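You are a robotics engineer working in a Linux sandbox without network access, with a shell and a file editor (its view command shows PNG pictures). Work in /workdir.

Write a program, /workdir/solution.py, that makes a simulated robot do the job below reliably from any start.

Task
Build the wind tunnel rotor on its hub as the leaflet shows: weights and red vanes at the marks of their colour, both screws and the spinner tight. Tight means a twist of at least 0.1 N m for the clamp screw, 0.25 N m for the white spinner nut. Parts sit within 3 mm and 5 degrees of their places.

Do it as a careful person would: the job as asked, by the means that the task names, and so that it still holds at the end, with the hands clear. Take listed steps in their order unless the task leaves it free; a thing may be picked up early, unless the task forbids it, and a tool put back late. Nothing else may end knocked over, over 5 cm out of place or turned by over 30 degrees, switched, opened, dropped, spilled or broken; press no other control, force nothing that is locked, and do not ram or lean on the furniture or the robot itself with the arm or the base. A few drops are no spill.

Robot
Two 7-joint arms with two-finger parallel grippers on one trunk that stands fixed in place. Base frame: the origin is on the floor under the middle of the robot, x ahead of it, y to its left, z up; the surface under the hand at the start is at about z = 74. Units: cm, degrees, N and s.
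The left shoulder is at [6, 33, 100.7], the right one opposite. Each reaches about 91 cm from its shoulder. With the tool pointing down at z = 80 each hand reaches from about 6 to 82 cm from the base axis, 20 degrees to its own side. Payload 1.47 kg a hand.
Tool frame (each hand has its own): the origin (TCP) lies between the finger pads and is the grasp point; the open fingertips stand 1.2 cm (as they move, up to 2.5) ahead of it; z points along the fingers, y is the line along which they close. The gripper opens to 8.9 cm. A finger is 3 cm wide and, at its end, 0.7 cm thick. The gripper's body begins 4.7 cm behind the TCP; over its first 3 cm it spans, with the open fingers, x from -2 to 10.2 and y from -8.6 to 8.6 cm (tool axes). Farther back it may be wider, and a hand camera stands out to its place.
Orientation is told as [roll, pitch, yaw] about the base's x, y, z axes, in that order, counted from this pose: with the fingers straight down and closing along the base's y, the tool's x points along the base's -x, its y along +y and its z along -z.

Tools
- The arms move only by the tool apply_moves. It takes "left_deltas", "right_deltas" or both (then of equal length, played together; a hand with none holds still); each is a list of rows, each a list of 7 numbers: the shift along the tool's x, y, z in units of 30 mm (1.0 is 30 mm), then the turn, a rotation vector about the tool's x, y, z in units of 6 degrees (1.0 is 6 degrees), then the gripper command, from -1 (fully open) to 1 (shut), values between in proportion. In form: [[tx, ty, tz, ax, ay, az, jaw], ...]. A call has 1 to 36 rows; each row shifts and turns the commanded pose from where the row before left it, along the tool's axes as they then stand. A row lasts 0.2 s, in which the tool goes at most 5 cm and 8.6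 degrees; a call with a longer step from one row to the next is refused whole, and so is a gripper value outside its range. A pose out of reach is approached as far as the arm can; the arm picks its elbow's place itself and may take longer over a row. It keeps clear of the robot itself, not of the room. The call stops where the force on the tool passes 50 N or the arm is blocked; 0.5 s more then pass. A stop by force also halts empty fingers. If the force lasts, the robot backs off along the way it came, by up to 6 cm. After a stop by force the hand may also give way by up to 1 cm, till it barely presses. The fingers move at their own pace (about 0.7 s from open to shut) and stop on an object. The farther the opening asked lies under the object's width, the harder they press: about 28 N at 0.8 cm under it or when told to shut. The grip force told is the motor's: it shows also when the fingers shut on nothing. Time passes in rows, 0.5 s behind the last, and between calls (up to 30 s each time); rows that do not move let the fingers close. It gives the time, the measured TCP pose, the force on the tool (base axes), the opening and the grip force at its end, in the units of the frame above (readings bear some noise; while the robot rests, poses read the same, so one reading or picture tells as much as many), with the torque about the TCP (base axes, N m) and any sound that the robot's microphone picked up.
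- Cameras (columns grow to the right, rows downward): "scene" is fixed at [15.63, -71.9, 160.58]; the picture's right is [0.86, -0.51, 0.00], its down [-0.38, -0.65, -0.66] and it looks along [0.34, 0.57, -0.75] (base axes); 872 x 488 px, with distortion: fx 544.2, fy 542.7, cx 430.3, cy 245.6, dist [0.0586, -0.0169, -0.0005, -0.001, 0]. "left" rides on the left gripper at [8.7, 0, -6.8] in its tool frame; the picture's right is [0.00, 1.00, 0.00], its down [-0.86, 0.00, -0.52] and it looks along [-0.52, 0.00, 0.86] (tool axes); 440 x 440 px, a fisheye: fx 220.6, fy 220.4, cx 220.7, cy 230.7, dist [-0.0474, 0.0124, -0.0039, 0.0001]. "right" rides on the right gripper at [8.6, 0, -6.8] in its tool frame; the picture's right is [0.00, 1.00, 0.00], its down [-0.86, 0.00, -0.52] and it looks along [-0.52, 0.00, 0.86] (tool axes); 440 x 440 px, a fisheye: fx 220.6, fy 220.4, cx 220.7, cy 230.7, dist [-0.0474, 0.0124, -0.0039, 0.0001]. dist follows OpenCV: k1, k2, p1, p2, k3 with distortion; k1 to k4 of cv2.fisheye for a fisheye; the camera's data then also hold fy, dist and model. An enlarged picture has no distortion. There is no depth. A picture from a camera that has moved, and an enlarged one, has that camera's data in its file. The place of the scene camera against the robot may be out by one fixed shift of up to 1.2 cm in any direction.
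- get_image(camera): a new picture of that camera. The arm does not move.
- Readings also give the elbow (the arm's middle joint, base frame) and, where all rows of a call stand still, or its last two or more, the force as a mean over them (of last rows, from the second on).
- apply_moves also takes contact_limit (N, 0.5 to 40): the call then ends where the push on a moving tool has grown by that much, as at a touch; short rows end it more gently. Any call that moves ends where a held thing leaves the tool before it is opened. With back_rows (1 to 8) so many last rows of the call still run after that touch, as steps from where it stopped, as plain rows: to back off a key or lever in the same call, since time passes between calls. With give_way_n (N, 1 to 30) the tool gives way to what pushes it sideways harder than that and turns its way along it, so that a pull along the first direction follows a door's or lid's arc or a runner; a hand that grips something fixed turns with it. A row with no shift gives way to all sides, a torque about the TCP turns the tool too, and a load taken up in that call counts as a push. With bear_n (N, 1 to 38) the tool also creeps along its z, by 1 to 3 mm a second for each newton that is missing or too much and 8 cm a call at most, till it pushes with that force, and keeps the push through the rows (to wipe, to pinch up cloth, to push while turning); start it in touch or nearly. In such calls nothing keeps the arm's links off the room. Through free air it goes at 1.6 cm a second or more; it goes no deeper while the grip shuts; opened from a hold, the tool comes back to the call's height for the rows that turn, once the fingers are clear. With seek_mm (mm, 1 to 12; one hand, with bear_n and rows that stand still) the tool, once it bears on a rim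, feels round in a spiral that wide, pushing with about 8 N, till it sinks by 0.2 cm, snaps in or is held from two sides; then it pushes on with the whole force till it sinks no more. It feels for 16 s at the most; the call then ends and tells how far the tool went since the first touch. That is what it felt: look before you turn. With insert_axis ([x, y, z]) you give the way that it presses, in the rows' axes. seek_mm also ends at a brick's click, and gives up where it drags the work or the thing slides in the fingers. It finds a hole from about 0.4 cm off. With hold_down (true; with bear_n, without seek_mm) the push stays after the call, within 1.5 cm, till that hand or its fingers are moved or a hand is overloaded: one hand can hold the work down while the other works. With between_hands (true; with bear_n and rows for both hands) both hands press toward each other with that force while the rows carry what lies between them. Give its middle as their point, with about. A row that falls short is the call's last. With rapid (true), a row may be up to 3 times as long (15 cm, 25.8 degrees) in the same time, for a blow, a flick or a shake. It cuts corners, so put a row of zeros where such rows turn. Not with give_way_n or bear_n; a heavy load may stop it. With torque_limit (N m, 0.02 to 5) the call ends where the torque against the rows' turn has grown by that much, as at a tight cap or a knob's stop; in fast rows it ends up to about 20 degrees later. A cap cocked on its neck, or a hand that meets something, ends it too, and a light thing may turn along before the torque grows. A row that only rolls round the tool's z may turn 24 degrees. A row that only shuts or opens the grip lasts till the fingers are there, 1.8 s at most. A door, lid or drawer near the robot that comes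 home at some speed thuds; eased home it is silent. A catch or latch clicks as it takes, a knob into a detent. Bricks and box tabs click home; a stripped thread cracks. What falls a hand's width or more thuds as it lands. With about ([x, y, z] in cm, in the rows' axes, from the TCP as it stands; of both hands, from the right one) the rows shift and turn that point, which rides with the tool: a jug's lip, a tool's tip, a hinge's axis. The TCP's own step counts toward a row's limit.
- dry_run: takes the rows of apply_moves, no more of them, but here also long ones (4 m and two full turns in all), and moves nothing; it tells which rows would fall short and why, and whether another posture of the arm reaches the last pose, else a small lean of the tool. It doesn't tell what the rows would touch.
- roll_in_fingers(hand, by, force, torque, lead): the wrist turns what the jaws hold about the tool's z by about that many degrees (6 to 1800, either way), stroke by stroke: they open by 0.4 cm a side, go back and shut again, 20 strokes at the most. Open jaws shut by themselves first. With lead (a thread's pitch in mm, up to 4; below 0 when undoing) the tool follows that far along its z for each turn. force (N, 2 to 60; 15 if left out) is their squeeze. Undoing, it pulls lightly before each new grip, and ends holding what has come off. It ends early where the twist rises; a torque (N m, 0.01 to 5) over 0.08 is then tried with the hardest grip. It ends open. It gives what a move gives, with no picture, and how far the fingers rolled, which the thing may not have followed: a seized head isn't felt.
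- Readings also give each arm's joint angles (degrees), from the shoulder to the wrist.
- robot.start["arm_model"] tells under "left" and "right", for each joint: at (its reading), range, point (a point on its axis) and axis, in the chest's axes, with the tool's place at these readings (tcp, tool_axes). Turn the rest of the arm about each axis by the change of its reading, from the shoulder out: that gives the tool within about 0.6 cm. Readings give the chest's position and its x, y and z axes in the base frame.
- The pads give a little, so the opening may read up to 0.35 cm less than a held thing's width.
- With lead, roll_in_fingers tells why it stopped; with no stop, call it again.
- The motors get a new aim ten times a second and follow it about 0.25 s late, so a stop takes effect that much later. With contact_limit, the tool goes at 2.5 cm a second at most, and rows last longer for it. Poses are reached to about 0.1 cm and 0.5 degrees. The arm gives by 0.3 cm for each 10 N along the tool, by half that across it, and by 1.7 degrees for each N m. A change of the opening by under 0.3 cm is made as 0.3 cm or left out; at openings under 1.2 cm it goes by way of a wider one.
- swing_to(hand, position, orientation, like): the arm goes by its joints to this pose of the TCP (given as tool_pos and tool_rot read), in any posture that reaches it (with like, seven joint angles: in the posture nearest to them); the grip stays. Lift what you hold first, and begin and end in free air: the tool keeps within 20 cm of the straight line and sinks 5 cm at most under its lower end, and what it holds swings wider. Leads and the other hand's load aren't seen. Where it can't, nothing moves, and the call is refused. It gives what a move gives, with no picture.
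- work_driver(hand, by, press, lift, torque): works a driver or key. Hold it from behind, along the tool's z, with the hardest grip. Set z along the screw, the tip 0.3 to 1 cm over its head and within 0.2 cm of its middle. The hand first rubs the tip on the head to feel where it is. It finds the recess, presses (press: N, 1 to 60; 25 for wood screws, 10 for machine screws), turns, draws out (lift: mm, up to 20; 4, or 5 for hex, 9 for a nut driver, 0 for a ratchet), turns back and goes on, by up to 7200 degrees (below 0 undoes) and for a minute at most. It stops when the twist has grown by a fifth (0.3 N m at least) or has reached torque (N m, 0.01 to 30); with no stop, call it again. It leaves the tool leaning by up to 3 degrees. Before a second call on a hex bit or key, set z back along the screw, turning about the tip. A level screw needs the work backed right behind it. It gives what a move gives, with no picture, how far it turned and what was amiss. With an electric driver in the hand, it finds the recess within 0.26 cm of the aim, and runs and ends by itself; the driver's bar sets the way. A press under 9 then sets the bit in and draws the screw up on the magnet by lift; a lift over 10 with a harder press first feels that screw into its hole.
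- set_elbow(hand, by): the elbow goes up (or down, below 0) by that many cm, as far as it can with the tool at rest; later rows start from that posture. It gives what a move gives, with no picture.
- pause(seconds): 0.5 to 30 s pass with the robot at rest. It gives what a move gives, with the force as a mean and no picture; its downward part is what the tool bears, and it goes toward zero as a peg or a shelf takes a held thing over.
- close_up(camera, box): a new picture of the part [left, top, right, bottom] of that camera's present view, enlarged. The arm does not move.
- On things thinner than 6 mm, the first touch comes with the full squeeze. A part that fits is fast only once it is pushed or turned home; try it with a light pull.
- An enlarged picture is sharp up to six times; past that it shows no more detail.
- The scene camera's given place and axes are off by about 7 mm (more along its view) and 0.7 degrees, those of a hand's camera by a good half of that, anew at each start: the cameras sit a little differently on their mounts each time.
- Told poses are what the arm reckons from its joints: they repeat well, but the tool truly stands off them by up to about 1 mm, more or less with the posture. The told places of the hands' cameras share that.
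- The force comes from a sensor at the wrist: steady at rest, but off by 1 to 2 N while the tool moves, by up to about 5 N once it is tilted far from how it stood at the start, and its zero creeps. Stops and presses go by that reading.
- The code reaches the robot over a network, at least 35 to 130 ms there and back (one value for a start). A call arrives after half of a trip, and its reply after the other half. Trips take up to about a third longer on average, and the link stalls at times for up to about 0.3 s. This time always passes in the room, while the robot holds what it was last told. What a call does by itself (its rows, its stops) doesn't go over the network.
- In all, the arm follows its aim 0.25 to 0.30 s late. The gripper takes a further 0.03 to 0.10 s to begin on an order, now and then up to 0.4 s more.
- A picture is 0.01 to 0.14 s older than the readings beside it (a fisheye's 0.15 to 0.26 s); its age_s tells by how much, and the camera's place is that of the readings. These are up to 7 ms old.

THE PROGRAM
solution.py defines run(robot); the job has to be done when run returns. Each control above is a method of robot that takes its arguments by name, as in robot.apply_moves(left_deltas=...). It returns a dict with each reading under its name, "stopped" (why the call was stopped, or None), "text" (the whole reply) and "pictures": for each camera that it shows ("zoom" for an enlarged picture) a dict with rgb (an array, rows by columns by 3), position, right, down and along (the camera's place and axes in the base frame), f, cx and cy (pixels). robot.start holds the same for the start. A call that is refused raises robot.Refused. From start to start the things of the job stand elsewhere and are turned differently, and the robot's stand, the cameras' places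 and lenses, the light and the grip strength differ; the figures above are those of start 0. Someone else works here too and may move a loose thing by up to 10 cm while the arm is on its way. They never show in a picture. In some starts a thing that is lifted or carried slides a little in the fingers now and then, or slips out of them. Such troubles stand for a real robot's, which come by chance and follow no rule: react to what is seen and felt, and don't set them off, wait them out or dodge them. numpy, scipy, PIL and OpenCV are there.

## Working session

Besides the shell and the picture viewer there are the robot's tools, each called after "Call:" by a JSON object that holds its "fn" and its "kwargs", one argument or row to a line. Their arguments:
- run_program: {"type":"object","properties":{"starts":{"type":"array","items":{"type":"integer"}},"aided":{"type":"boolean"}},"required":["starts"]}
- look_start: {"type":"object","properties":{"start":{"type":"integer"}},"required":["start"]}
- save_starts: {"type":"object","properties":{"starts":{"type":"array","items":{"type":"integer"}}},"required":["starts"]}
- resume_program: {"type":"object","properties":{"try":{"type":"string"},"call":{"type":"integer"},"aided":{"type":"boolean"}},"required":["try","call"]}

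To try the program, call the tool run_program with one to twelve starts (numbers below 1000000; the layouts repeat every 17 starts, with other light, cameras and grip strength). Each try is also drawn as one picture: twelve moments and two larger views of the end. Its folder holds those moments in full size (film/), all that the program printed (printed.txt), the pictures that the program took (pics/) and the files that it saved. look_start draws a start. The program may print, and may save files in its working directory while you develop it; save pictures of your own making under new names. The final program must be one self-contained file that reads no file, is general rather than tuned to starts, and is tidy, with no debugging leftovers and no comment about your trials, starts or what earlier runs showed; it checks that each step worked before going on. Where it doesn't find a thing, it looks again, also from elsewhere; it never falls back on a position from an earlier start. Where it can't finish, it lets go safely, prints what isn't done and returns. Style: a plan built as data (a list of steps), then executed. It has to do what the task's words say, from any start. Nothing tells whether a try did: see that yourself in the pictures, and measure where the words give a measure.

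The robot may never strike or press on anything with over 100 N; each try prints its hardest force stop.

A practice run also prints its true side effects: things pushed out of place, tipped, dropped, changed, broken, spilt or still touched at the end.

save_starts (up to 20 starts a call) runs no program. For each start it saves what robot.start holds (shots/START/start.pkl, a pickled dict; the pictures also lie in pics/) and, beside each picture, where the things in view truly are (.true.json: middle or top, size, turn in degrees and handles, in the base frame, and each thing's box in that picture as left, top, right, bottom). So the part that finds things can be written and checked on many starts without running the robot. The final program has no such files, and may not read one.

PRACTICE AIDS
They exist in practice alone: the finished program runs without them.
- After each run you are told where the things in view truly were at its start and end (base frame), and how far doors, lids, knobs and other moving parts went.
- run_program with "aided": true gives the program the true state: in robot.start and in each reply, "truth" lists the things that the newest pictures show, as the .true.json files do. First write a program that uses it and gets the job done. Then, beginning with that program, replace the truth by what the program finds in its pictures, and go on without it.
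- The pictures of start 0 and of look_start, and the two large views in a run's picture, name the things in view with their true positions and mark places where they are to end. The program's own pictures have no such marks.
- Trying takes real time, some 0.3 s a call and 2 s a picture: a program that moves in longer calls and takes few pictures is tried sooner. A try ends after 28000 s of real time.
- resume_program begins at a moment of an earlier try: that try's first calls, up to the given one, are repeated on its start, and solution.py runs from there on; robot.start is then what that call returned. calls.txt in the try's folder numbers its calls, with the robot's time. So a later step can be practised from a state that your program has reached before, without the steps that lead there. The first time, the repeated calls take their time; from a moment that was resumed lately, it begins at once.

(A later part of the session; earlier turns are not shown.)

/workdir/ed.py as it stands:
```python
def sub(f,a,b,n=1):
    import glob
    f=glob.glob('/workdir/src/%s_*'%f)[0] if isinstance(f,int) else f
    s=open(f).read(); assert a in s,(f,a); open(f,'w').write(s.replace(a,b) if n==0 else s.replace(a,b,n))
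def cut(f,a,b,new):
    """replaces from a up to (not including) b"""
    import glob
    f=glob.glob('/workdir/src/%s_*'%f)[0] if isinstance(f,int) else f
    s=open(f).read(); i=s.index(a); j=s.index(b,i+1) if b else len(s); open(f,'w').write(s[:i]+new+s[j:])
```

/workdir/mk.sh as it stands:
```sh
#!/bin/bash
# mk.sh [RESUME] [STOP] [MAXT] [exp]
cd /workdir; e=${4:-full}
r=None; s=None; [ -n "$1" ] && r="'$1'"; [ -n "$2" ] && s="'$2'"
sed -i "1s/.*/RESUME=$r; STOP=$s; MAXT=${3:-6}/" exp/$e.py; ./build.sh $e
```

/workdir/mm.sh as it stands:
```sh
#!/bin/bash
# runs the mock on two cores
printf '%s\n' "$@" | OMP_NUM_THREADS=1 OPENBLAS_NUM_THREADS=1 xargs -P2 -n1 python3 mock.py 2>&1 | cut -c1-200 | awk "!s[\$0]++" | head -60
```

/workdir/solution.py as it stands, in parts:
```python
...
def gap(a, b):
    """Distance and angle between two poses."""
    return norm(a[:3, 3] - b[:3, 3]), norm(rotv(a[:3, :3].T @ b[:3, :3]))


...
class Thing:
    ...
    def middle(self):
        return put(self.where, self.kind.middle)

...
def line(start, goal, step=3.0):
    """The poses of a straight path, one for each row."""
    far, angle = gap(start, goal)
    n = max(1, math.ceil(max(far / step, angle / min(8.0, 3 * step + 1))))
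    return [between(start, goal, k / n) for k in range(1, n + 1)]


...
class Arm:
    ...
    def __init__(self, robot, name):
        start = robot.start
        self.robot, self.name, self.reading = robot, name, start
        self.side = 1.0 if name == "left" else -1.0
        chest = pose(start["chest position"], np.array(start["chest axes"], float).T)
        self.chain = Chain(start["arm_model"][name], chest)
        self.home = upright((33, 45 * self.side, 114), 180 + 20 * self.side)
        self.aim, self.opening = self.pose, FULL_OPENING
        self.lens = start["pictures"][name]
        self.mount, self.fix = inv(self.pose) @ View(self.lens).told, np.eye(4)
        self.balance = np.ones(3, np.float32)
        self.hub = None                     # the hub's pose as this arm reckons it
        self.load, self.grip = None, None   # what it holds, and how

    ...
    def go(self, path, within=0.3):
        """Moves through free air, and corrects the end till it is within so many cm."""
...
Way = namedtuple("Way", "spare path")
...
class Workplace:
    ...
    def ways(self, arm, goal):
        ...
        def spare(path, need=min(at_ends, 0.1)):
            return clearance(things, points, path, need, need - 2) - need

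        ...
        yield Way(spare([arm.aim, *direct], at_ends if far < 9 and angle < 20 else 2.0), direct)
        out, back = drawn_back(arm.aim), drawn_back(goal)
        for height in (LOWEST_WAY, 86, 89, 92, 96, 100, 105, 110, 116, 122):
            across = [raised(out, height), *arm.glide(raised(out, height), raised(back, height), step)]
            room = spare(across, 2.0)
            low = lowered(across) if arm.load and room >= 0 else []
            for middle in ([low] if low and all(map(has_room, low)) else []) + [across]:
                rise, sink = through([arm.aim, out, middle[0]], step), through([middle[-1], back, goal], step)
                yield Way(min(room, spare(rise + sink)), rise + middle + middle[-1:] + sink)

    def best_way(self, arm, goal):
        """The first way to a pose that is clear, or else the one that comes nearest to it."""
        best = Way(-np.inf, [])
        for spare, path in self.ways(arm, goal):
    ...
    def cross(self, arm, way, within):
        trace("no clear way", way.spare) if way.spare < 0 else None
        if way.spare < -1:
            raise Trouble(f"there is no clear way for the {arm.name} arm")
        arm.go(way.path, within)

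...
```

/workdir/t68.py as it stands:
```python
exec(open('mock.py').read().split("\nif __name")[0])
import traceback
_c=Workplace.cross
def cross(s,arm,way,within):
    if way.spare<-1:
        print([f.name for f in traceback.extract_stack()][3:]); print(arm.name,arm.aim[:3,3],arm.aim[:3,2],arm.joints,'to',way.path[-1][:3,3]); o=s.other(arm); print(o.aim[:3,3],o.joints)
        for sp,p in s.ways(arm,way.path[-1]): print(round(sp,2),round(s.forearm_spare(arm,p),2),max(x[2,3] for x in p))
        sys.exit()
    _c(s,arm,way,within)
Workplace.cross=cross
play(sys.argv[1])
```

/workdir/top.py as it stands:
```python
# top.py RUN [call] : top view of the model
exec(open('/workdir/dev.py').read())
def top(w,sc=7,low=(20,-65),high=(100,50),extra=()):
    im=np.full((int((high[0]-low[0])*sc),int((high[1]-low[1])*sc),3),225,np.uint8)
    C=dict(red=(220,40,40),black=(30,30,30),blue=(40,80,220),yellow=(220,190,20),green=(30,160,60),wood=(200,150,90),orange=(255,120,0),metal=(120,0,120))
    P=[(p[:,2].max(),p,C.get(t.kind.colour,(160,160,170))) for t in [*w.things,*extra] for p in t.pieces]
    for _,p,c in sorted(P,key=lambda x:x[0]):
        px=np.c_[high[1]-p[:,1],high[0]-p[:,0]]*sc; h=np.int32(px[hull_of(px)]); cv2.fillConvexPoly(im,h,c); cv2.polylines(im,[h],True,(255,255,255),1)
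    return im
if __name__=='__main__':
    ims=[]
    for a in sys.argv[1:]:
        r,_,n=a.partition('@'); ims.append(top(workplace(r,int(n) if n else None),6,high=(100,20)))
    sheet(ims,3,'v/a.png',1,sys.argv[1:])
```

```bash
cd /workdir; export OMP_NUM_THREADS=1; sed -i 's/^    if way.spare<-1:/    if way.spare<-1:\n        sys.stdout=sys.stderr/' t68.py; (timeout 200 python3 t68.py 13:13; timeout 400 python3 mock.py 2:1012 1:1013 8:1014 9:1015 10:1016 11:1017| cut -c1-170) & timeout 570 python3 mock.py 8:1006 9:1007 10:1008 11:1009 12:1010 13:1011 14:1018 15:1019 | cut -c1-170; wait
```

```text
2:1012 ok 47s calls 377 rows 4267 swings 18 aside 1 forearm 5.0 high [ 7. 17.]
1:1013 ok 54s calls 392 rows 4416 swings 15 aside 1 forearm -0.2 high [ 7. 12.] 
    red vane 1: no clear way -0.09 x1 
    red vane 1: HIT forearm -0.24 x1
8:1014 ok 58s calls 418 rows 4776 swings 18 aside 2 forearm 0.4 high [ 6. 12.] 
    black vane 6: the right forearm has no room on the way to the black vane x1 
    screw 1: no clear way -0.05 x1
9:1015 ok 60s calls 345 rows 3959 swings 15 aside 1 forearm 5.0 high [ 7. 12.]
10:1016 ok 47s calls 369 rows 4228 swings 14 aside 1 forearm 4.7 high [ 7. 13.]
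11:1017 ok 50s calls 365 rows 4060 swings 13 aside 2 forearm 4.4 high [ 6. 13.]
8:1006 ok 59s calls 409 rows 4707 swings 18 aside 2 forearm 0.7 high [ 6. 13.]
9:1007 ok 47s calls 359 rows 4070 swings 12 aside 2 forearm 5.0 high [ 7. 16.]
10:1008 ok 57s calls 383 rows 4463 swings 16 aside 1 forearm 4.5 high [ 7. 12.]
11:1009 ok 48s calls 326 rows 3702 swings 11 aside 0 forearm 5.0 high [ 6. 12.]
12:1010 ok 54s calls 394 rows 4632 swings 16 aside 2 forearm 4.1 high [ 6. 11.]
13:1011 ok 51s calls 389 rows 4512 swings 19 aside 2 forearm 2.6 high [ 5. 11.]
14:1018 ok 61s calls 413 rows 4630 swings 17 aside 2 forearm 5.0 high [ 6. 12.]
15:1019 ok 48s calls 363 rows 4005 swings 11 aside 1 forearm 5.0 high [ 6. 12.]['attempt', 'fit_part', 'insert', 'hover', '<lambda>', 'check_load', 'view_of_load', 'park', 'cross']
left [ 39.727 -13.93   90.286] [ 0.437 -0.556 -0.707] [   3.165   18.744   45.542  123.375 -107.098    6.341  -40.519] to [ 33.  45. 114.]
[ 50.759 -17.276  87.253] [-85.741 -49.602  91.992 119.957  54.24   69.726 108.589]
-2.24 0.3 114.0
-2.24 0.3 114.0
-2.24 0.3 114.0
-2.24 0.3 114.0
-2.07 0.3 114.0
-3.07 -0.43 114.0
-6.6 -3.79 114.0
-7.23 -5.4 114.0
-7.45 -7.06 114.0
-6.66 -6.74 116.0
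-4.9 -5.11 122.00000000000001
```

```bash
cd /workdir; export OMP_NUM_THREADS=1; python3 - <<'E'
from ed import *
sub(50,'''                yield Way(min(room, spare(rise + sink)), rise + middle + middle[-1:] + sink)
''','''                yield Way(min(room, spare(rise + sink)), rise + middle + middle[-1:] + sink)
        if gap(arm.trail[-1], arm.aim)[0] < 1 and gap(arm.trail[0], goal)[0] < 2:
            retraced = line(arm.aim, arm.trail[-1]) + arm.trail[::-1] + line(arm.trail[0], goal)
            yield Way(spare(retraced), retraced)
''')
sub(50,'''        arm.go(way.path, within)''','''        arm.trail = [arm.aim, *way.path]
        arm.go(way.path, within)''')
sub(30,'''        self.hub = None                     # the''','''        self.trail = [self.aim]             # its last way across the bench
        self.hub = None                     # the''')
E
timeout 300 ./mm.sh 13:13 1 2 0; ./mk.sh "" "" 14; cat exp/full.py; wc -l solution.py
```

```text
13:13 ok 58s calls 388 rows 4474 swings 16 aside 1 forearm 1.4 high [ 6. 12.]
1 ok 70s calls 433 rows 5076 swings 16 aside 2 forearm 2.8 high [ 6. 11.]
2 ok 60s calls 390 rows 4478 swings 15 aside 1 forearm 5.0 high [ 7. 12.]
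0 ok 51s calls 375 rows 4206 swings 12 aside 1 forearm 2.9 high [ 6. 11.]
built 2588
RESUME=None; STOP=None; MAXT=14
def run(robot):
    w=begin(robot,Job,RESUME); W.append(w)
    try:
        if w.hub is None: w.unfold(); w.take_stock()
        plan=make_plan(w.hub,w.blue_holes); execute(robot,w,plan)
        for arm in w.arms: w.park(arm)
        print('left',[s.name for s in plan if not s.check(w,s.kind,s.seat)][:2])
    except Exception as e:
        print('stop' if isinstance(e,KeyError) and e.args==('stop',) else traceback.format_exc()[-900:])
    finally:
        dump(); pickle.dump(SHOTS,open('shots.pkl','wb')); print('real',int(time.time()-T0),'cpu',int(time.process_time()))
2588 solution.py
```

Call:
{"fn": "run_program", "kwargs": {
  "starts": [68,69,70,71,72,73,74,75,76,77,78,79]
}}

```text
start 68: the program ran to its end; ended at 1915 s after 761 calls; force stops 0; side effects: none; picture: runs/037_start68/film.png
truly, at the start (base frame, cm): brass balance weight middle [32.3, 41.5, 75.4], turned -33.0 degrees; brass balance weight middle [36.3, 12.9, 76.0], turned -51.0 degrees; blue balance weight middle [37.5, 31.7, 75.4], turned 97.0 degrees; blue balance weight middle [38.9, 9.6, 76.0], turned -51.0 degrees; steel dowel pin middle [49.7, 24.6, 76.2], turned -67.0 degrees; steel dowel pin middle [36.9, 18.8, 76.8], turned -51.0 degrees; black rotor vane middle [58.2, -33.3, 76.6], turned -76.0 degrees; black rotor vane middle [70.4, -30.3, 76.6], turned -76.0 degrees; red gauge vane middle [43.5, -16.6, 75.1], turned 77.0 degrees; black rotor vane middle [62.2, -32.3, 76.6], turned -76.0 degrees; black rotor vane middle [74.5, -29.4, 76.6], turned -76.0 degrees; black rotor vane middle [54.1, -34.3, 76.6], turned -76.0 degrees;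 red gauge vane middle [67.1, -3.5, 75.1], turned 136.0 degrees; black rotor vane middle [45.5, -27.4, 75.1], turned 13.0 degrees; rotor clamp disc middle [61.4, 15.4, 75.0], turned 8.0 degrees; yellow power ring middle [47.4, 31.0, 74.9], turned 30.0 degrees
truly, at the end (base frame, cm): brass balance weight middle [57.5, -8.1, 80.4], turned 35.0 degrees; brass balance weight middle [52.5, -9.3, 80.4], turned -39.0 degrees; blue balance weight middle [51.3, -4.3, 80.4], turned -22.0 degrees; blue balance weight middle [56.3, -3.1, 80.4], turned -38.0 degrees; steel dowel pin middle [57.9, -5.4, 81.2], turned -90.0 degrees; steel dowel pin middle [51.0, -7.1, 81.2], turned -83.0 degrees; black rotor vane middle [47.8, 2.7, 80.5], turned 127.0 degrees; black rotor vane middle [52.8, -17.2, 80.5], turned -98.0 degrees; red gauge vane middle [45.6, -12.8, 80.6], turned -143.0 degrees; black rotor vane middle [56.1, 4.8, 80.5], turned 82.0 degrees; black rotor vane middle [61.1, -15.1, 80.5], turned -53.0 degrees; black rotor vane middle [43.4, -4.7, 80.5], turned 172.0 degrees; red gauge vane middle [63.3, 0.4, 80.5], turned 37.0 degrees; black rotor vane middle [65.4, -7.8, 80.5], turned -8.0 degrees; rotor clamp disc middle [54.4, -6.3, 83.0], turned 104.0 degrees; yellow power ring middle [54.5, -6.2, 85.0], turned -9.0 degrees
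left []
real 2012 cpu 137

start 69: the program ran to its end; ended at 1994 s after 782 calls; force stops 0; side effects: none; picture: runs/037_start69/film.png
truly, at the start (base frame, cm): brass balance weight middle [33.4, 19.1, 76.0], turned -76.0 degrees; brass balance weight middle [30.1, 8.5, 75.4], turned 18.0 degrees; blue balance weight middle [34.4, 15.0, 76.0], turned -76.0 degrees; blue balance weight middle [38.8, -0.3, 75.4], turned -139.0 degrees; steel dowel pin middle [37.4, 20.1, 76.8], turned -76.0 degrees; steel dowel pin middle [38.5, 16.0, 76.8], turned -76.0 degrees; black rotor vane middle [53.8, -33.7, 75.1], turned -172.0 degrees; black rotor vane middle [70.9, -40.3, 76.6], turned -77.0 degrees; red gauge vane middle [50.4, -45.1, 76.6], turned -77.0 degrees; black rotor vane middle [62.7, -42.2, 76.6], turned -77.0 degrees; black rotor vane middle [77.4, -12.5, 75.1], turned 79.0 degrees; black rotor vane middle [54.5, -44.1, 76.6], turned -77.0 degrees; red gauge vane middle [68.4, -24.8, 75.1], turned 54.0 degrees; black rotor vane middle [48.8, -26.7, 75.2], turned 27.0 degrees; rotor clamp disc middle [56.1, 18.3, 75.0], turned 110.0 degrees; yellow power ring middle [42.9, 36.3, 74.9], turned 131.0 degrees
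truly, at the end (base frame, cm): brass balance weight middle [59.4, -17.4, 80.4], turned 95.0 degrees; brass balance weight middle [54.5, -18.6, 80.4], turned -129.0 degrees; blue balance weight middle [53.3, -13.6, 80.4], turned 96.0 degrees; blue balance weight middle [58.3, -12.5, 80.4], turned 1.0 degrees; steel dowel pin middle [52.9, -16.4, 81.2], turned -100.0 degrees; steel dowel pin middle [59.9, -14.7, 81.2], turned 141.0 degrees; black rotor vane middle [49.9, -6.6, 80.5], turned 126.0 degrees; black rotor vane middle [62.8, -24.6, 80.5], turned -54.0 degrees; red gauge vane middle [47.3, -22.0, 80.6], turned -144.0 degrees; black rotor vane middle [54.5, -26.5, 80.5], turned -100.0 degrees; black rotor vane middle [58.2, -4.6, 80.5], turned 81.0 degrees; black rotor vane middle [45.4, -13.8, 80.5], turned 171.0 degrees; red gauge vane middle [65.4, -9.1, 80.5], turned 36.0 degrees; black rotor vane middle [67.3, -17.3, 80.5], turned -8.0 degrees; rotor clamp disc middle [56.3, -15.6, 83.0], turned 103.0 degrees; yellow power ring middle [56.4, -15.6, 85.0], turned -29.0 degrees
left []
real 2117 cpu 135

start 70: the program ran to its end; ended at 1891 s after 756 calls; force stops 0; side effects: none; picture: runs/037_start70/film.png
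truly, at the start (base frame, cm): brass balance weight middle [46.3, 46.1, 75.4], turned -178.0 degrees; brass balance weight middle [35.4, 28.1, 75.4], turned 158.0 degrees; blue balance weight middle [31.8, 39.3, 75.4], turned -44.0 degrees; blue balance weight middle [53.6, 19.0, 75.4], turned 30.0 degrees; steel dowel pin middle [41.2, 47.3, 76.2], turned 42.0 degrees; steel dowel pin middle [42.0, 36.4, 76.8], turned -82.0 degrees; black rotor vane middle [62.0, -20.5, 76.6], turned -81.0 degrees; black rotor vane middle [74.4, -18.6, 76.6], turned -81.0 degrees; red gauge vane middle [53.7, -21.8, 76.6], turned -81.0 degrees; black rotor vane middle [50.8, -7.0, 75.1], turned 142.0 degrees; black rotor vane middle [76.2, -2.2, 75.1], turned 26.0 degrees; black rotor vane middle [57.8, -21.1, 76.6], turned -81.0 degrees; red gauge vane middle [70.3, -19.2, 76.6], turned -81.0 degrees; black rotor vane middle [49.5, -22.4, 76.6], turned -81.0 degrees; rotor clamp disc middle [66.3, 24.7, 75.0], turned -64.0 degrees; yellow power ring middle [64.6, 45.4, 74.9], turned -71.0 degrees
truly, at the end (base frame, cm): brass balance weight middle [59.7, 4.5, 80.4], turned -89.0 degrees; brass balance weight middle [54.7, 3.7, 80.4], turned -111.0 degrees; blue balance weight middle [54.0, 8.8, 80.4], turned -123.0 degrees; blue balance weight middle [59.0, 9.5, 80.4], turned 132.0 degrees; steel dowel pin middle [53.3, 6.1, 81.3], turned 119.0 degrees; steel dowel pin middle [60.4, 7.1, 81.2], turned 14.0 degrees; black rotor vane middle [54.1, -4.1, 80.5], turned -104.0 degrees; black rotor vane middle [62.5, -2.9, 80.5], turned -59.0 degrees; red gauge vane middle [47.3, 1.0, 80.5], turned -150.0 degrees; black rotor vane middle [59.6, 17.4, 80.6], turned 76.0 degrees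; black rotor vane middle [51.2, 16.1, 80.6], turned 120.0 degrees; black rotor vane middle [46.1, 9.4, 80.5], turned 166.0 degrees; red gauge vane middle [66.4, 12.2, 80.5], turned 31.0 degrees; black rotor vane middle [67.6, 3.9, 80.6], turned -14.0 degrees; rotor clamp disc middle [56.9, 6.6, 83.0], turned 99.0 degrees; yellow power ring middle [56.9, 6.6, 85.0], turned 5.0 degrees
fit screw 1: the screw is not to be made out in its hole
left []
real 1998 cpu 137

start 71: the program ran to its end; ended at 1975 s after 803 calls; force stops 0; side effects: none; picture: runs/037_start71/film.png
truly, at the start (base frame, cm): brass balance weight middle [27.9, 15.4, 75.4], turned -176.0 degrees; brass balance weight middle [31.5, 1.4, 75.4], turned -83.0 degrees; blue balance weight middle [32.6, 14.8, 76.0], turned -81.0 degrees; blue balance weight middle [36.9, -3.2, 75.4], turned 45.0 degrees; steel dowel pin middle [40.8, 24.7, 76.2], turned -157.0 degrees; steel dowel pin middle [36.8, 15.5, 76.8], turned -81.0 degrees; black rotor vane middle [52.2, -40.5, 76.6], turned -80.0 degrees; black rotor vane middle [65.4, -13.2, 75.1], turned 53.0 degrees; red gauge vane middle [38.5, -20.6, 75.1], turned 50.0 degrees; black rotor vane middle [56.3, -39.7, 76.6], turned -80.0 degrees; black rotor vane middle [68.7, -37.6, 76.6], turned -80.0 degrees; black rotor vane middle [48.0, -41.2, 76.6], turned -80.0 degrees; red gauge vane middle [60.5, -39.0, 76.6], turned -80.0 degrees; black rotor vane middle [38.1, -45.4, 74.8], turned -69.0 degrees; rotor clamp disc middle [54.4, 5.8, 75.0], turned 19.0 degrees; yellow power ring middle [47.6, 35.2, 74.9], turned -4.0 degrees
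truly, at the end (base frame, cm): brass balance weight middle [53.8, -18.0, 80.4], turned -26.0 degrees; brass balance weight middle [48.8, -18.7, 80.4], turned -52.0 degrees; blue balance weight middle [48.1, -13.7, 80.4], turned -104.0 degrees; blue balance weight middle [53.1, -13.0, 80.4], turned 85.0 degrees; steel dowel pin middle [47.4, -16.4, 81.2], turned 156.0 degrees; steel dowel pin middle [54.5, -15.3, 81.2], turned 136.0 degrees; black rotor vane middle [45.3, -6.3, 80.6], turned 121.0 degrees; black rotor vane middle [53.7, -5.1, 80.6], turned 76.0 degrees; red gauge vane middle [60.5, -10.2, 80.6], turned 30.0 degrees; black rotor vane middle [48.2, -26.6, 80.6], turned -105.0 degrees; black rotor vane middle [56.6, -25.4, 80.6], turned -60.0 degrees; black rotor vane middle [40.2, -13.1, 80.6], turned 165.0 degrees; red gauge vane middle [41.3, -21.4, 80.6], turned -150.0 degrees; black rotor vane middle [61.7, -18.6, 80.6], turned -15.0 degrees; rotor clamp disc middle [50.9, -15.8, 83.0], turned 98.0 degrees; yellow power ring middle [50.9, -15.8, 85.0], turned -162.0 degrees
fit dowel pin 2: the fingers closed to 0.0 cm, which is not the dowel pin's width
fit yellow ring 1: the yellow ring slipped out of the left hand
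left []
real 2000 cpu 120

start 72: the program ran to its end; ended at 1757 s after 710 calls; force stops 1, the hardest at 50 N; side effects: none; picture: runs/037_start72/film.png
truly, at the start (base frame, cm): brass balance weight middle [42.4, 31.1, 75.4], turned -169.0 degrees; brass balance weight middle [39.8, 15.7, 76.0], turned -107.0 degrees; blue balance weight middle [33.4, 21.8, 75.4], turned 57.0 degrees; blue balance weight middle [31.9, 15.1, 75.4], turned -33.0 degrees; steel dowel pin middle [41.3, 37.6, 76.2], turned 6.0 degrees; steel dowel pin middle [33.2, 26.9, 76.2], turned 14.0 degrees; black rotor vane middle [44.7, -38.8, 76.6], turned -99.0 degrees; black rotor vane middle [67.2, -22.4, 75.1], turned -97.0 degrees; red gauge vane middle [36.4, -37.5, 76.6], turned -99.0 degrees; black rotor vane middle [50.7, -23.8, 75.1], turned 138.0 degrees; black rotor vane middle [61.3, -41.4, 76.6], turned -99.0 degrees; black rotor vane middle [40.5, -38.1, 76.6], turned -99.0 degrees; red gauge vane middle [53.0, -40.1, 76.6], turned -99.0 degrees; black rotor vane middle [34.6, -19.8, 75.1], turned 80.0 degrees; rotor clamp disc middle [63.7, 2.5, 75.0], turned 179.0 degrees; yellow power ring middle [50.7, 46.8, 74.9], turned 88.0 degrees
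truly, at the end (base frame, cm): brass balance weight middle [52.0, -12.2, 80.4], turned -59.0 degrees; blue balance weight middle [47.1, -7.0, 80.4], turned 33.0 degrees; blue balance weight middle [52.2, -7.1, 80.4], turned 165.0 degrees; steel dowel pin middle [46.0, -9.5, 81.3], turned 57.0 degrees; steel dowel pin middle [53.2, -9.7, 81.2], turned -40.0 degrees; black rotor vane middle [45.0, -19.7, 80.5], turned -114.0 degrees; black rotor vane middle [45.6, 0.7, 80.5], turned 111.0 degrees; red gauge vane middle [39.2, -13.6, 80.5], turned -159.0 degrees; black rotor vane middle [54.1, 0.5, 80.5], turned 66.0 degrees; black rotor vane middle [53.6, -20.0, 80.5], turned -69.0 degrees; black rotor vane middle [39.5, -5.1, 80.5], turned 156.0 degrees; red gauge vane middle [60.0, -5.7, 80.5], turned 21.0 degrees; black rotor vane middle [59.7, -14.1, 80.5], turned -24.0 degrees; rotor clamp disc middle [49.6, -9.6, 83.0], turned -91.0 degrees; yellow power ring middle [49.6, -9.6, 85.0], turned 17.0 degrees; green radio ring middle [49.6, -9.6, 86.5], turned -22.0 degrees
left []
real 1845 cpu 134

start 73: the program ran to its end; ended at 1719 s after 831 calls; force stops 0; side effects: none; picture: runs/037_start73/film.png
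truly, at the start (base frame, cm): brass balance weight middle [43.3, 21.9, 75.4], turned -14.0 degrees; brass balance weight middle [52.8, 15.1, 76.0], turned -60.0 degrees; blue balance weight middle [50.7, 18.7, 76.0], turned -60.0 degrees; blue balance weight middle [48.2, -1.3, 75.4], turned -54.0 degrees; steel dowel pin middle [52.2, 24.5, 76.8], turned -60.0 degrees; steel dowel pin middle [54.3, 20.8, 76.8], turned -60.0 degrees; black rotor vane middle [58.6, -39.7, 76.6], turned -90.0 degrees; black rotor vane middle [71.2, -39.6, 76.6], turned -90.0 degrees; red gauge vane middle [50.2, -39.7, 76.6], turned -90.0 degrees; black rotor vane middle [62.8, -39.6, 76.6], turned -90.0 degrees; black rotor vane middle [79.1, -37.4, 74.9], turned 87.0 degrees; black rotor vane middle [54.4, -39.7, 76.6], turned -90.0 degrees; red gauge vane middle [71.9, -27.7, 75.1], turned -163.0 degrees; black rotor vane middle [44.9, -44.6, 75.2], turned -91.0 degrees; rotor clamp disc middle [72.5, 5.5, 75.0], turned 77.0 degrees; yellow power ring middle [75.5, 21.6, 74.9], turned 35.0 degrees
truly, at the end (base frame, cm): brass balance weight middle [63.0, -15.3, 80.4], turned 145.0 degrees; brass balance weight middle [58.0, -15.4, 80.4], turned 38.0 degrees; blue balance weight middle [57.9, -10.3, 80.4], turned -82.0 degrees; blue balance weight middle [63.0, -10.3, 80.4], turned 161.0 degrees; steel dowel pin middle [56.9, -12.9, 81.2], turned 8.0 degrees; steel dowel pin middle [64.0, -12.8, 81.3], turned -21.0 degrees; black rotor vane middle [56.1, -2.6, 80.6], turned 113.0 degrees; black rotor vane middle [56.3, -23.2, 80.6], turned -112.0 degrees; red gauge vane middle [50.2, -17.2, 80.6], turned -157.0 degrees; black rotor vane middle [64.6, -2.6, 80.6], turned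 68.0 degrees; black rotor vane middle [48.0, -59.9, 74.9], turned -179.0 degrees; black rotor vane middle [50.1, -8.7, 80.6], turned 159.0 degrees; red gauge vane middle [70.6, -8.5, 80.6], turned 23.0 degrees; black rotor vane middle [44.9, -44.6, 75.2], turned -91.0 degrees; rotor clamp disc middle [49.9, 38.1, 75.1], turned 0.0 degrees; yellow power ring middle [75.5, 21.6, 74.9], turned 35.0 degrees
fit black vane 5: the fingers closed to 0.0 cm, which is not the black vane's width
fit black vane 5: the fingers closed to 0.0 cm, which is not the black vane's width
fit black vane 5: the fingers closed to 0.0 cm, which is not the black vane's width
fit black vane 5: the fingers closed to 0.0 cm, which is not the black vane's width
fit black vane 5: the fingers closed to 0.0 cm, which is not the black vane's width
fit black vane 5: the fingers closed to 0.0 cm, which is not the black vane's width
fit black vane 5: the fingers closed to 0.0 cm, which is not the black vane's width
fit black vane 5: the fingers closed to 0.0 cm, which is not the black vane's width
fit black vane 5: the fingers closed to 0.0 cm, which is not the black vane's width
fit black vane 5: the fingers closed to 0.0 cm, which is not the black vane's width
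left ['fit black vane 5', 'fit black vane 6']
real 1697 cpu 215

start 74: the program ran to its end; ended at 1757 s after 708 calls; force stops 0; side effects: none; picture: runs/037_start74/film.png
truly, at the start (base frame, cm): brass balance weight middle [46.0, 22.0, 75.4], turned -128.0 degrees; brass balance weight middle [53.8, 20.3, 76.0], turned -109.0 degrees; blue balance weight middle [45.0, 9.0, 75.4], turned 21.0 degrees; blue balance weight middle [43.7, 18.0, 75.4], turned -29.0 degrees; steel dowel pin middle [47.5, 17.0, 76.2], turned -40.0 degrees; steel dowel pin middle [59.1, 23.0, 76.8], turned -109.0 degrees; black rotor vane middle [56.3, -38.8, 76.6], turned -90.0 degrees; black rotor vane middle [68.9, -38.7, 76.6], turned -90.0 degrees; red gauge vane middle [47.9, -38.8, 76.6], turned -90.0 degrees; black rotor vane middle [61.6, -27.4, 75.1], turned -144.0 degrees; black rotor vane middle [82.5, -34.8, 75.1], turned -72.0 degrees; black rotor vane middle [52.1, -38.8, 76.6], turned -90.0 degrees; red gauge vane middle [64.7, -38.7, 76.6], turned -90.0 degrees; black rotor vane middle [48.0, -26.6, 75.1], turned -6.0 degrees; rotor clamp disc middle [73.4, 12.5, 75.0], turned -89.0 degrees; yellow power ring middle [74.1, 32.7, 74.9], turned 126.0 degrees
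truly, at the end (base frame, cm): brass balance weight middle [62.7, -13.3, 80.4], turned 102.0 degrees; blue balance weight middle [62.9, -8.2, 80.4], turned 130.0 degrees; blue balance weight middle [57.8, -8.0, 80.4], turned -44.0 degrees; steel dowel pin middle [63.9, -10.7, 81.3], turned -79.0 degrees; steel dowel pin middle [56.7, -10.5, 81.2], turned -114.0 degrees; black rotor vane middle [50.1, -6.1, 80.6], turned 156.0 degrees; black rotor vane middle [64.2, -21.0, 80.5], turned -69.0 degrees; red gauge vane middle [49.9, -14.5, 80.6], turned -159.0 degrees; black rotor vane middle [64.9, -0.5, 80.6], turned 66.0 degrees; black rotor vane middle [70.4, -15.2, 80.6], turned -24.0 degrees; black rotor vane middle [55.7, -20.8, 80.5], turned -114.0 degrees; red gauge vane middle [70.7, -6.7, 80.6], turned 21.0 degrees; black rotor vane middle [56.3, -0.3, 80.6], turned 111.0 degrees; rotor clamp disc middle [60.3, -10.6, 83.0], turned -93.0 degrees; yellow power ring middle [60.3, -10.6, 85.0], turned -155.0 degrees; green radio ring middle [60.3, -10.6, 86.5], turned -107.0 degrees
fit black vane 6: the right forearm has no room on the way to the black vane
left []
real 1846 cpu 102

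start 75: the program ran to its end; ended at 1844 s after 760 calls; force stops 0; side effects: none; picture: runs/037_start75/film.png
truly, at the start (base frame, cm): brass balance weight middle [33.0, 17.3, 75.4], turned -167.0 degrees; brass balance weight middle [29.8, 20.3, 75.4], turned 83.0 degrees; blue balance weight middle [33.8, 25.7, 75.4], turned -77.0 degrees; blue balance weight middle [32.3, 5.7, 75.4], turned -16.0 degrees; steel dowel pin middle [33.7, 22.3, 76.2], turned -159.0 degrees; steel dowel pin middle [44.7, 27.8, 76.8], turned -72.0 degrees; black rotor vane middle [58.6, -33.8, 76.6], turned -85.0 degrees; black rotor vane middle [71.5, -11.9, 75.1], turned -11.0 degrees; red gauge vane middle [38.4, -23.7, 75.1], turned 160.0 degrees; black rotor vane middle [62.8, -33.5, 76.6], turned -85.0 degrees; black rotor vane middle [80.2, -37.2, 75.1], turned -87.0 degrees; black rotor vane middle [54.4, -34.2, 76.6], turned -85.0 degrees; red gauge vane middle [67.0, -33.1, 76.6], turned -85.0 degrees; black rotor vane middle [44.6, -39.6, 75.2], turned -79.0 degrees; rotor clamp disc middle [61.1, 12.9, 75.0], turned -170.0 degrees; yellow power ring middle [65.3, 27.4, 74.9], turned -9.0 degrees
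truly, at the end (base frame, cm): brass balance weight middle [47.0, -9.2, 80.4], turned -73.0 degrees; brass balance weight middle [52.0, -8.5, 80.4], turned 55.0 degrees; blue balance weight middle [46.2, -4.2, 80.4], turned -23.0 degrees; blue balance weight middle [51.3, -3.5, 80.4], turned 121.0 degrees; steel dowel pin middle [52.7, -5.8, 81.2], turned 52.0 degrees; steel dowel pin middle [45.6, -6.9, 81.2], turned 3.0 degrees; black rotor vane middle [38.3, -3.6, 80.5], turned 166.0 degrees; black rotor vane middle [51.8, 4.5, 80.5], turned 76.0 degrees; red gauge vane middle [58.6, -0.6, 80.6], turned 31.0 degrees; black rotor vane middle [46.4, -17.1, 80.5], turned -104.0 degrees; black rotor vane middle [59.9, -9.0, 80.5], turned -14.0 degrees; black rotor vane middle [43.4, 3.2, 80.6], turned 121.0 degrees; red gauge vane middle [39.6, -12.0, 80.5], turned -149.0 degrees; black rotor vane middle [54.8, -15.8, 80.6], turned -59.0 degrees; rotor clamp disc middle [49.1, -6.3, 83.0], turned -82.0 degrees; yellow power ring middle [49.1, -6.4, 85.0], turned 62.0 degrees
left []
real 1949 cpu 126

start 76: the program ran to its end; ended at 1999 s after 825 calls; force stops 0; side effects: none; picture: runs/037_start76/film.png
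truly, at the start (base frame, cm): brass balance weight middle [44.1, 11.2, 75.4], turned -48.0 degrees; brass balance weight middle [55.9, -2.2, 76.0], turned -76.0 degrees; blue balance weight middle [38.5, -4.0, 75.4], turned 50.0 degrees; blue balance weight middle [40.9, -24.4, 75.4], turned 118.0 degrees; steel dowel pin middle [58.0, 6.9, 76.8], turned -76.0 degrees; steel dowel pin middle [59.0, 2.9, 76.8], turned -76.0 degrees; black rotor vane middle [43.9, -55.1, 76.6], turned -107.0 degrees; black rotor vane middle [56.0, -58.7, 76.6], turned -107.0 degrees; red gauge vane middle [35.2, -37.9, 75.1], turned 122.0 degrees; black rotor vane middle [47.9, -56.3, 76.6], turned -107.0 degrees; black rotor vane middle [60.4, -62.0, 76.3], turned 78.0 degrees; black rotor vane middle [39.9, -53.9, 76.6], turned -107.0 degrees; red gauge vane middle [53.2, -41.8, 75.1], turned 140.0 degrees; black rotor vane middle [31.8, -51.5, 76.6], turned -107.0 degrees; rotor clamp disc middle [82.4, 19.4, 75.0], turned -152.0 degrees; yellow power ring middle [59.4, -15.7, 74.9], turned 85.0 degrees
truly, at the end (base frame, cm): brass balance weight middle [54.4, -30.2, 80.4], turned -72.0 degrees; blue balance weight middle [50.6, -24.0, 80.4], turned 31.0 degrees; blue balance weight middle [55.6, -25.2, 80.4], turned -8.0 degrees; steel dowel pin middle [49.0, -26.3, 81.2], turned 143.0 degrees; steel dowel pin middle [56.0, -27.9, 81.2], turned -109.0 degrees; black rotor vane middle [43.5, -20.7, 80.5], turned 145.0 degrees; black rotor vane middle [54.4, -38.1, 80.5], turned -80.0 degrees; red gauge vane middle [41.6, -28.9, 80.5], turned -170.0 degrees; black rotor vane middle [58.9, -18.1, 80.5], turned 55.0 degrees; black rotor vane middle [61.6, -33.6, 80.5],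 turned -35.0 degrees; black rotor vane middle [50.6, -16.2, 80.5], turned 100.0 degrees; red gauge vane middle [63.5, -25.3, 80.5], turned 9.0 degrees; black rotor vane middle [46.1, -36.2, 80.6], turned -125.0 degrees; rotor clamp disc middle [52.5, -27.1, 83.0], turned -103.0 degrees; yellow power ring middle [52.5, -27.1, 85.0], turned 18.0 degrees; green radio ring middle [52.6, -27.1, 86.5], turned -121.0 degrees
left []
real 2050 cpu 120

start 77: the program ran to its end; ended at 1681 s after 694 calls; force stops 0; side effects: none; picture: runs/037_start77/film.png
truly, at the start (base frame, cm): brass balance weight middle [38.3, 26.3, 75.4], turned -175.0 degrees; brass balance weight middle [43.3, 10.6, 76.0], turned -76.0 degrees; blue balance weight middle [42.3, 14.7, 76.0], turned -76.0 degrees; blue balance weight middle [30.7, 6.4, 75.4], turned 83.0 degrees; steel dowel pin middle [31.5, 17.3, 76.2], turned -55.0 degrees; steel dowel pin middle [46.4, 15.7, 76.8], turned -76.0 degrees; black rotor vane middle [38.5, -25.3, 75.1], turned -19.0 degrees; black rotor vane middle [62.6, -39.3, 76.6], turned -80.0 degrees; red gauge vane middle [41.9, -43.0, 76.6], turned -80.0 degrees; black rotor vane middle [54.3, -40.7, 76.6], turned -80.0 degrees; black rotor vane middle [61.3, -22.5, 74.9], turned 128.0 degrees; black rotor vane middle [46.1, -42.2, 76.6], turned -80.0 degrees; red gauge vane middle [58.5, -40.0, 76.6], turned -80.0 degrees; black rotor vane middle [37.8, -43.7, 76.6], turned -80.0 degrees; rotor clamp disc middle [61.6, 7.4, 75.0], turned -81.0 degrees; yellow power ring middle [53.4, 28.4, 74.9], turned -108.0 degrees
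truly, at the end (base frame, cm): brass balance weight middle [52.2, -13.6, 80.4], turned 165.0 degrees; brass balance weight middle [47.1, -14.2, 80.4], turned -76.0 degrees; blue balance weight middle [51.6, -8.6, 80.4], turned -76.0 degrees; blue balance weight middle [46.5, -9.1, 80.4], turned 59.0 degrees; steel dowel pin middle [45.8, -11.7, 81.2], turned 157.0 degrees; steel dowel pin middle [53.0, -11.0, 81.3], turned -106.0 degrees; black rotor vane middle [44.0, -1.7, 80.5], turned 119.0 degrees; black rotor vane middle [54.8, -21.1, 80.5], turned -61.0 degrees; red gauge vane middle [39.7, -16.7, 80.5], turned -151.0 degrees; black rotor vane middle [46.3, -22.0, 80.5], turned -105.0 degrees; black rotor vane middle [52.5, -0.7, 80.5], turned 73.0 degrees; black rotor vane middle [38.7, -8.3, 80.5], turned 164.0 degrees; red gauge vane middle [59.1, -6.0, 80.6], turned 29.0 degrees; black rotor vane middle [60.1, -14.4, 80.5], turned -16.0 degrees; rotor clamp disc middle [49.4, -11.4, 83.0], turned -84.0 degrees; yellow power ring middle [49.4, -11.4, 85.0], turned -38.0 degrees
left []
real 1790 cpu 110

start 78: the program ran to its end; ended at 1724 s after 694 calls; force stops 0; side effects: none; picture: runs/037_start78/film.png
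truly, at the start (base frame, cm): brass balance weight middle [39.7, 32.4, 75.4], turned -137.0 degrees; brass balance weight middle [37.9, 12.2, 76.0], turned -97.0 degrees; blue balance weight middle [33.6, 21.7, 74.7], turned -108.0 degrees; blue balance weight middle [33.7, 12.1, 75.4], turned -80.0 degrees; steel dowel pin middle [42.1, 39.0, 76.2], turned -151.0 degrees; steel dowel pin middle [42.6, 15.9, 76.8], turned -97.0 degrees; black rotor vane middle [45.6, -38.6, 76.6], turned -95.0 degrees; black rotor vane middle [64.7, -48.0, 75.1], turned -128.0 degrees; red gauge vane middle [37.2, -37.9, 76.6], turned -95.0 degrees; black rotor vane middle [49.8, -39.0, 76.6], turned -95.0 degrees; black rotor vane middle [58.7, -30.1, 75.1], turned 167.0 degrees; black rotor vane middle [41.4, -38.2, 76.6], turned -95.0 degrees; red gauge vane middle [54.0, -39.4, 76.6], turned -95.0 degrees; black rotor vane middle [33.1, -37.5, 76.6], turned -95.0 degrees; rotor clamp disc middle [61.4, 12.5, 75.0], turned 35.0 degrees; yellow power ring middle [46.5, 27.7, 74.9], turned 1.0 degrees
truly, at the end (base frame, cm): brass balance weight middle [52.4, -14.9, 80.4], turned 75.0 degrees; brass balance weight middle [47.3, -14.4, 80.4], turned 2.0 degrees; blue balance weight middle [47.8, -9.3, 80.4], turned -174.0 degrees; blue balance weight middle [52.8, -9.8, 80.4], turned 116.0 degrees; steel dowel pin middle [46.5, -11.8, 81.2], turned 151.0 degrees; steel dowel pin middle [53.7, -12.4, 81.2], turned 108.0 degrees; black rotor vane middle [46.7, -1.5, 80.6], turned 107.0 degrees; black rotor vane middle [59.9, -17.3, 80.5], turned -28.0 degrees; red gauge vane middle [39.5, -15.4, 80.6], turned -163.0 degrees; black rotor vane middle [44.9, -22.0, 80.5],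 turned -118.0 degrees; black rotor vane middle [55.2, -2.3, 80.6], turned 62.0 degrees; black rotor vane middle [40.2, -7.0, 80.6], turned 153.0 degrees; red gauge vane middle [60.6, -8.8, 80.6], turned 17.0 degrees; black rotor vane middle [53.4, -22.7, 80.5], turned -73.0 degrees; rotor clamp disc middle [50.0, -12.1, 83.0], turned -95.0 degrees; yellow power ring middle [50.0, -12.1, 85.0], turned -43.0 degrees
left []
real 1829 cpu 103

start 79: the program ran to its end; ended at 2313 s after 1000 calls; force stops 0; side effects: none; picture: runs/037_start79/film.png
truly, at the start (base frame, cm): brass balance weight middle [30.1, 22.7, 75.4], turned 53.0 degrees; brass balance weight middle [35.1, 22.8, 76.0], turned -96.0 degrees; blue balance weight middle [35.5, 26.9, 76.0], turned -96.0 degrees; blue balance weight middle [35.4, 12.1, 75.4], turned -84.0 degrees; steel dowel pin middle [48.6, 43.1, 76.2], turned -174.0 degrees; steel dowel pin middle [39.7, 26.5, 76.8], turned -96.0 degrees; black rotor vane middle [39.8, -33.0, 76.6], turned -98.0 degrees; black rotor vane middle [52.3, -34.7, 76.6], turned -98.0 degrees; red gauge vane middle [31.5, -31.9, 76.6], turned -98.0 degrees; black rotor vane middle [44.0, -33.6, 76.6], turned -98.0 degrees; black rotor vane middle [67.7, -18.9, 75.1], turned 51.0 degrees; black rotor vane middle [35.7, -32.5, 76.6], turned -98.0 degrees; red gauge vane middle [49.2, -21.7, 75.1], turned -155.0 degrees; black rotor vane middle [27.3, -31.3, 76.6], turned -98.0 degrees; rotor clamp disc middle [71.8, 31.5, 75.0], turned -176.0 degrees; yellow power ring middle [51.8, 13.8, 74.9], turned -39.0 degrees
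truly, at the end (base frame, cm): brass balance weight middle [49.2, -8.7, 80.4], turned -95.0 degrees; brass balance weight middle [44.1, -8.3, 80.4], turned -124.0 degrees; blue balance weight middle [44.6, -3.2, 80.4], turned 119.0 degrees; blue balance weight middle [49.7, -3.6, 80.4], turned -81.0 degrees; steel dowel pin middle [43.3, -5.6, 81.2], turned -126.0 degrees; steel dowel pin middle [50.5, -6.3, 81.2], turned -147.0 degrees; black rotor vane middle [43.7, 4.7, 80.5], turned 107.0 degrees; black rotor vane middle [50.2, -16.5, 80.5], turned -73.0 degrees; red gauge vane middle [36.3, -9.2, 80.6], turned -163.0 degrees; black rotor vane middle [41.7, -15.7, 80.5], turned -119.0 degrees; black rotor vane middle [52.1, 3.9, 80.5], turned 62.0 degrees; black rotor vane middle [37.1, -0.7, 80.5], turned 152.0 degrees; red gauge vane middle [57.6, -2.7, 80.6], turned 17.0 degrees; black rotor vane middle [56.7, -11.2, 80.5], turned -28.0 degrees; rotor clamp disc middle [46.9, -5.9, 83.0], turned -96.0 degrees; yellow power ring middle [47.0, -5.9, 85.0], turned 177.0 degrees
fit blue weight 2: the blue weight is not where it was
fit blue weight 2: the blue weight is not where it was
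fit blue weight 2: the blue weight is not where it was
fit brass weight 1: the brass weight slipped out of the right hand
fit screw 2: the right arm met something on its way
free the hands: the screw slipped out of the right hand
fit yellow ring 1: the yellow ring is not where it was
left []
real 2273 cpu 155
```

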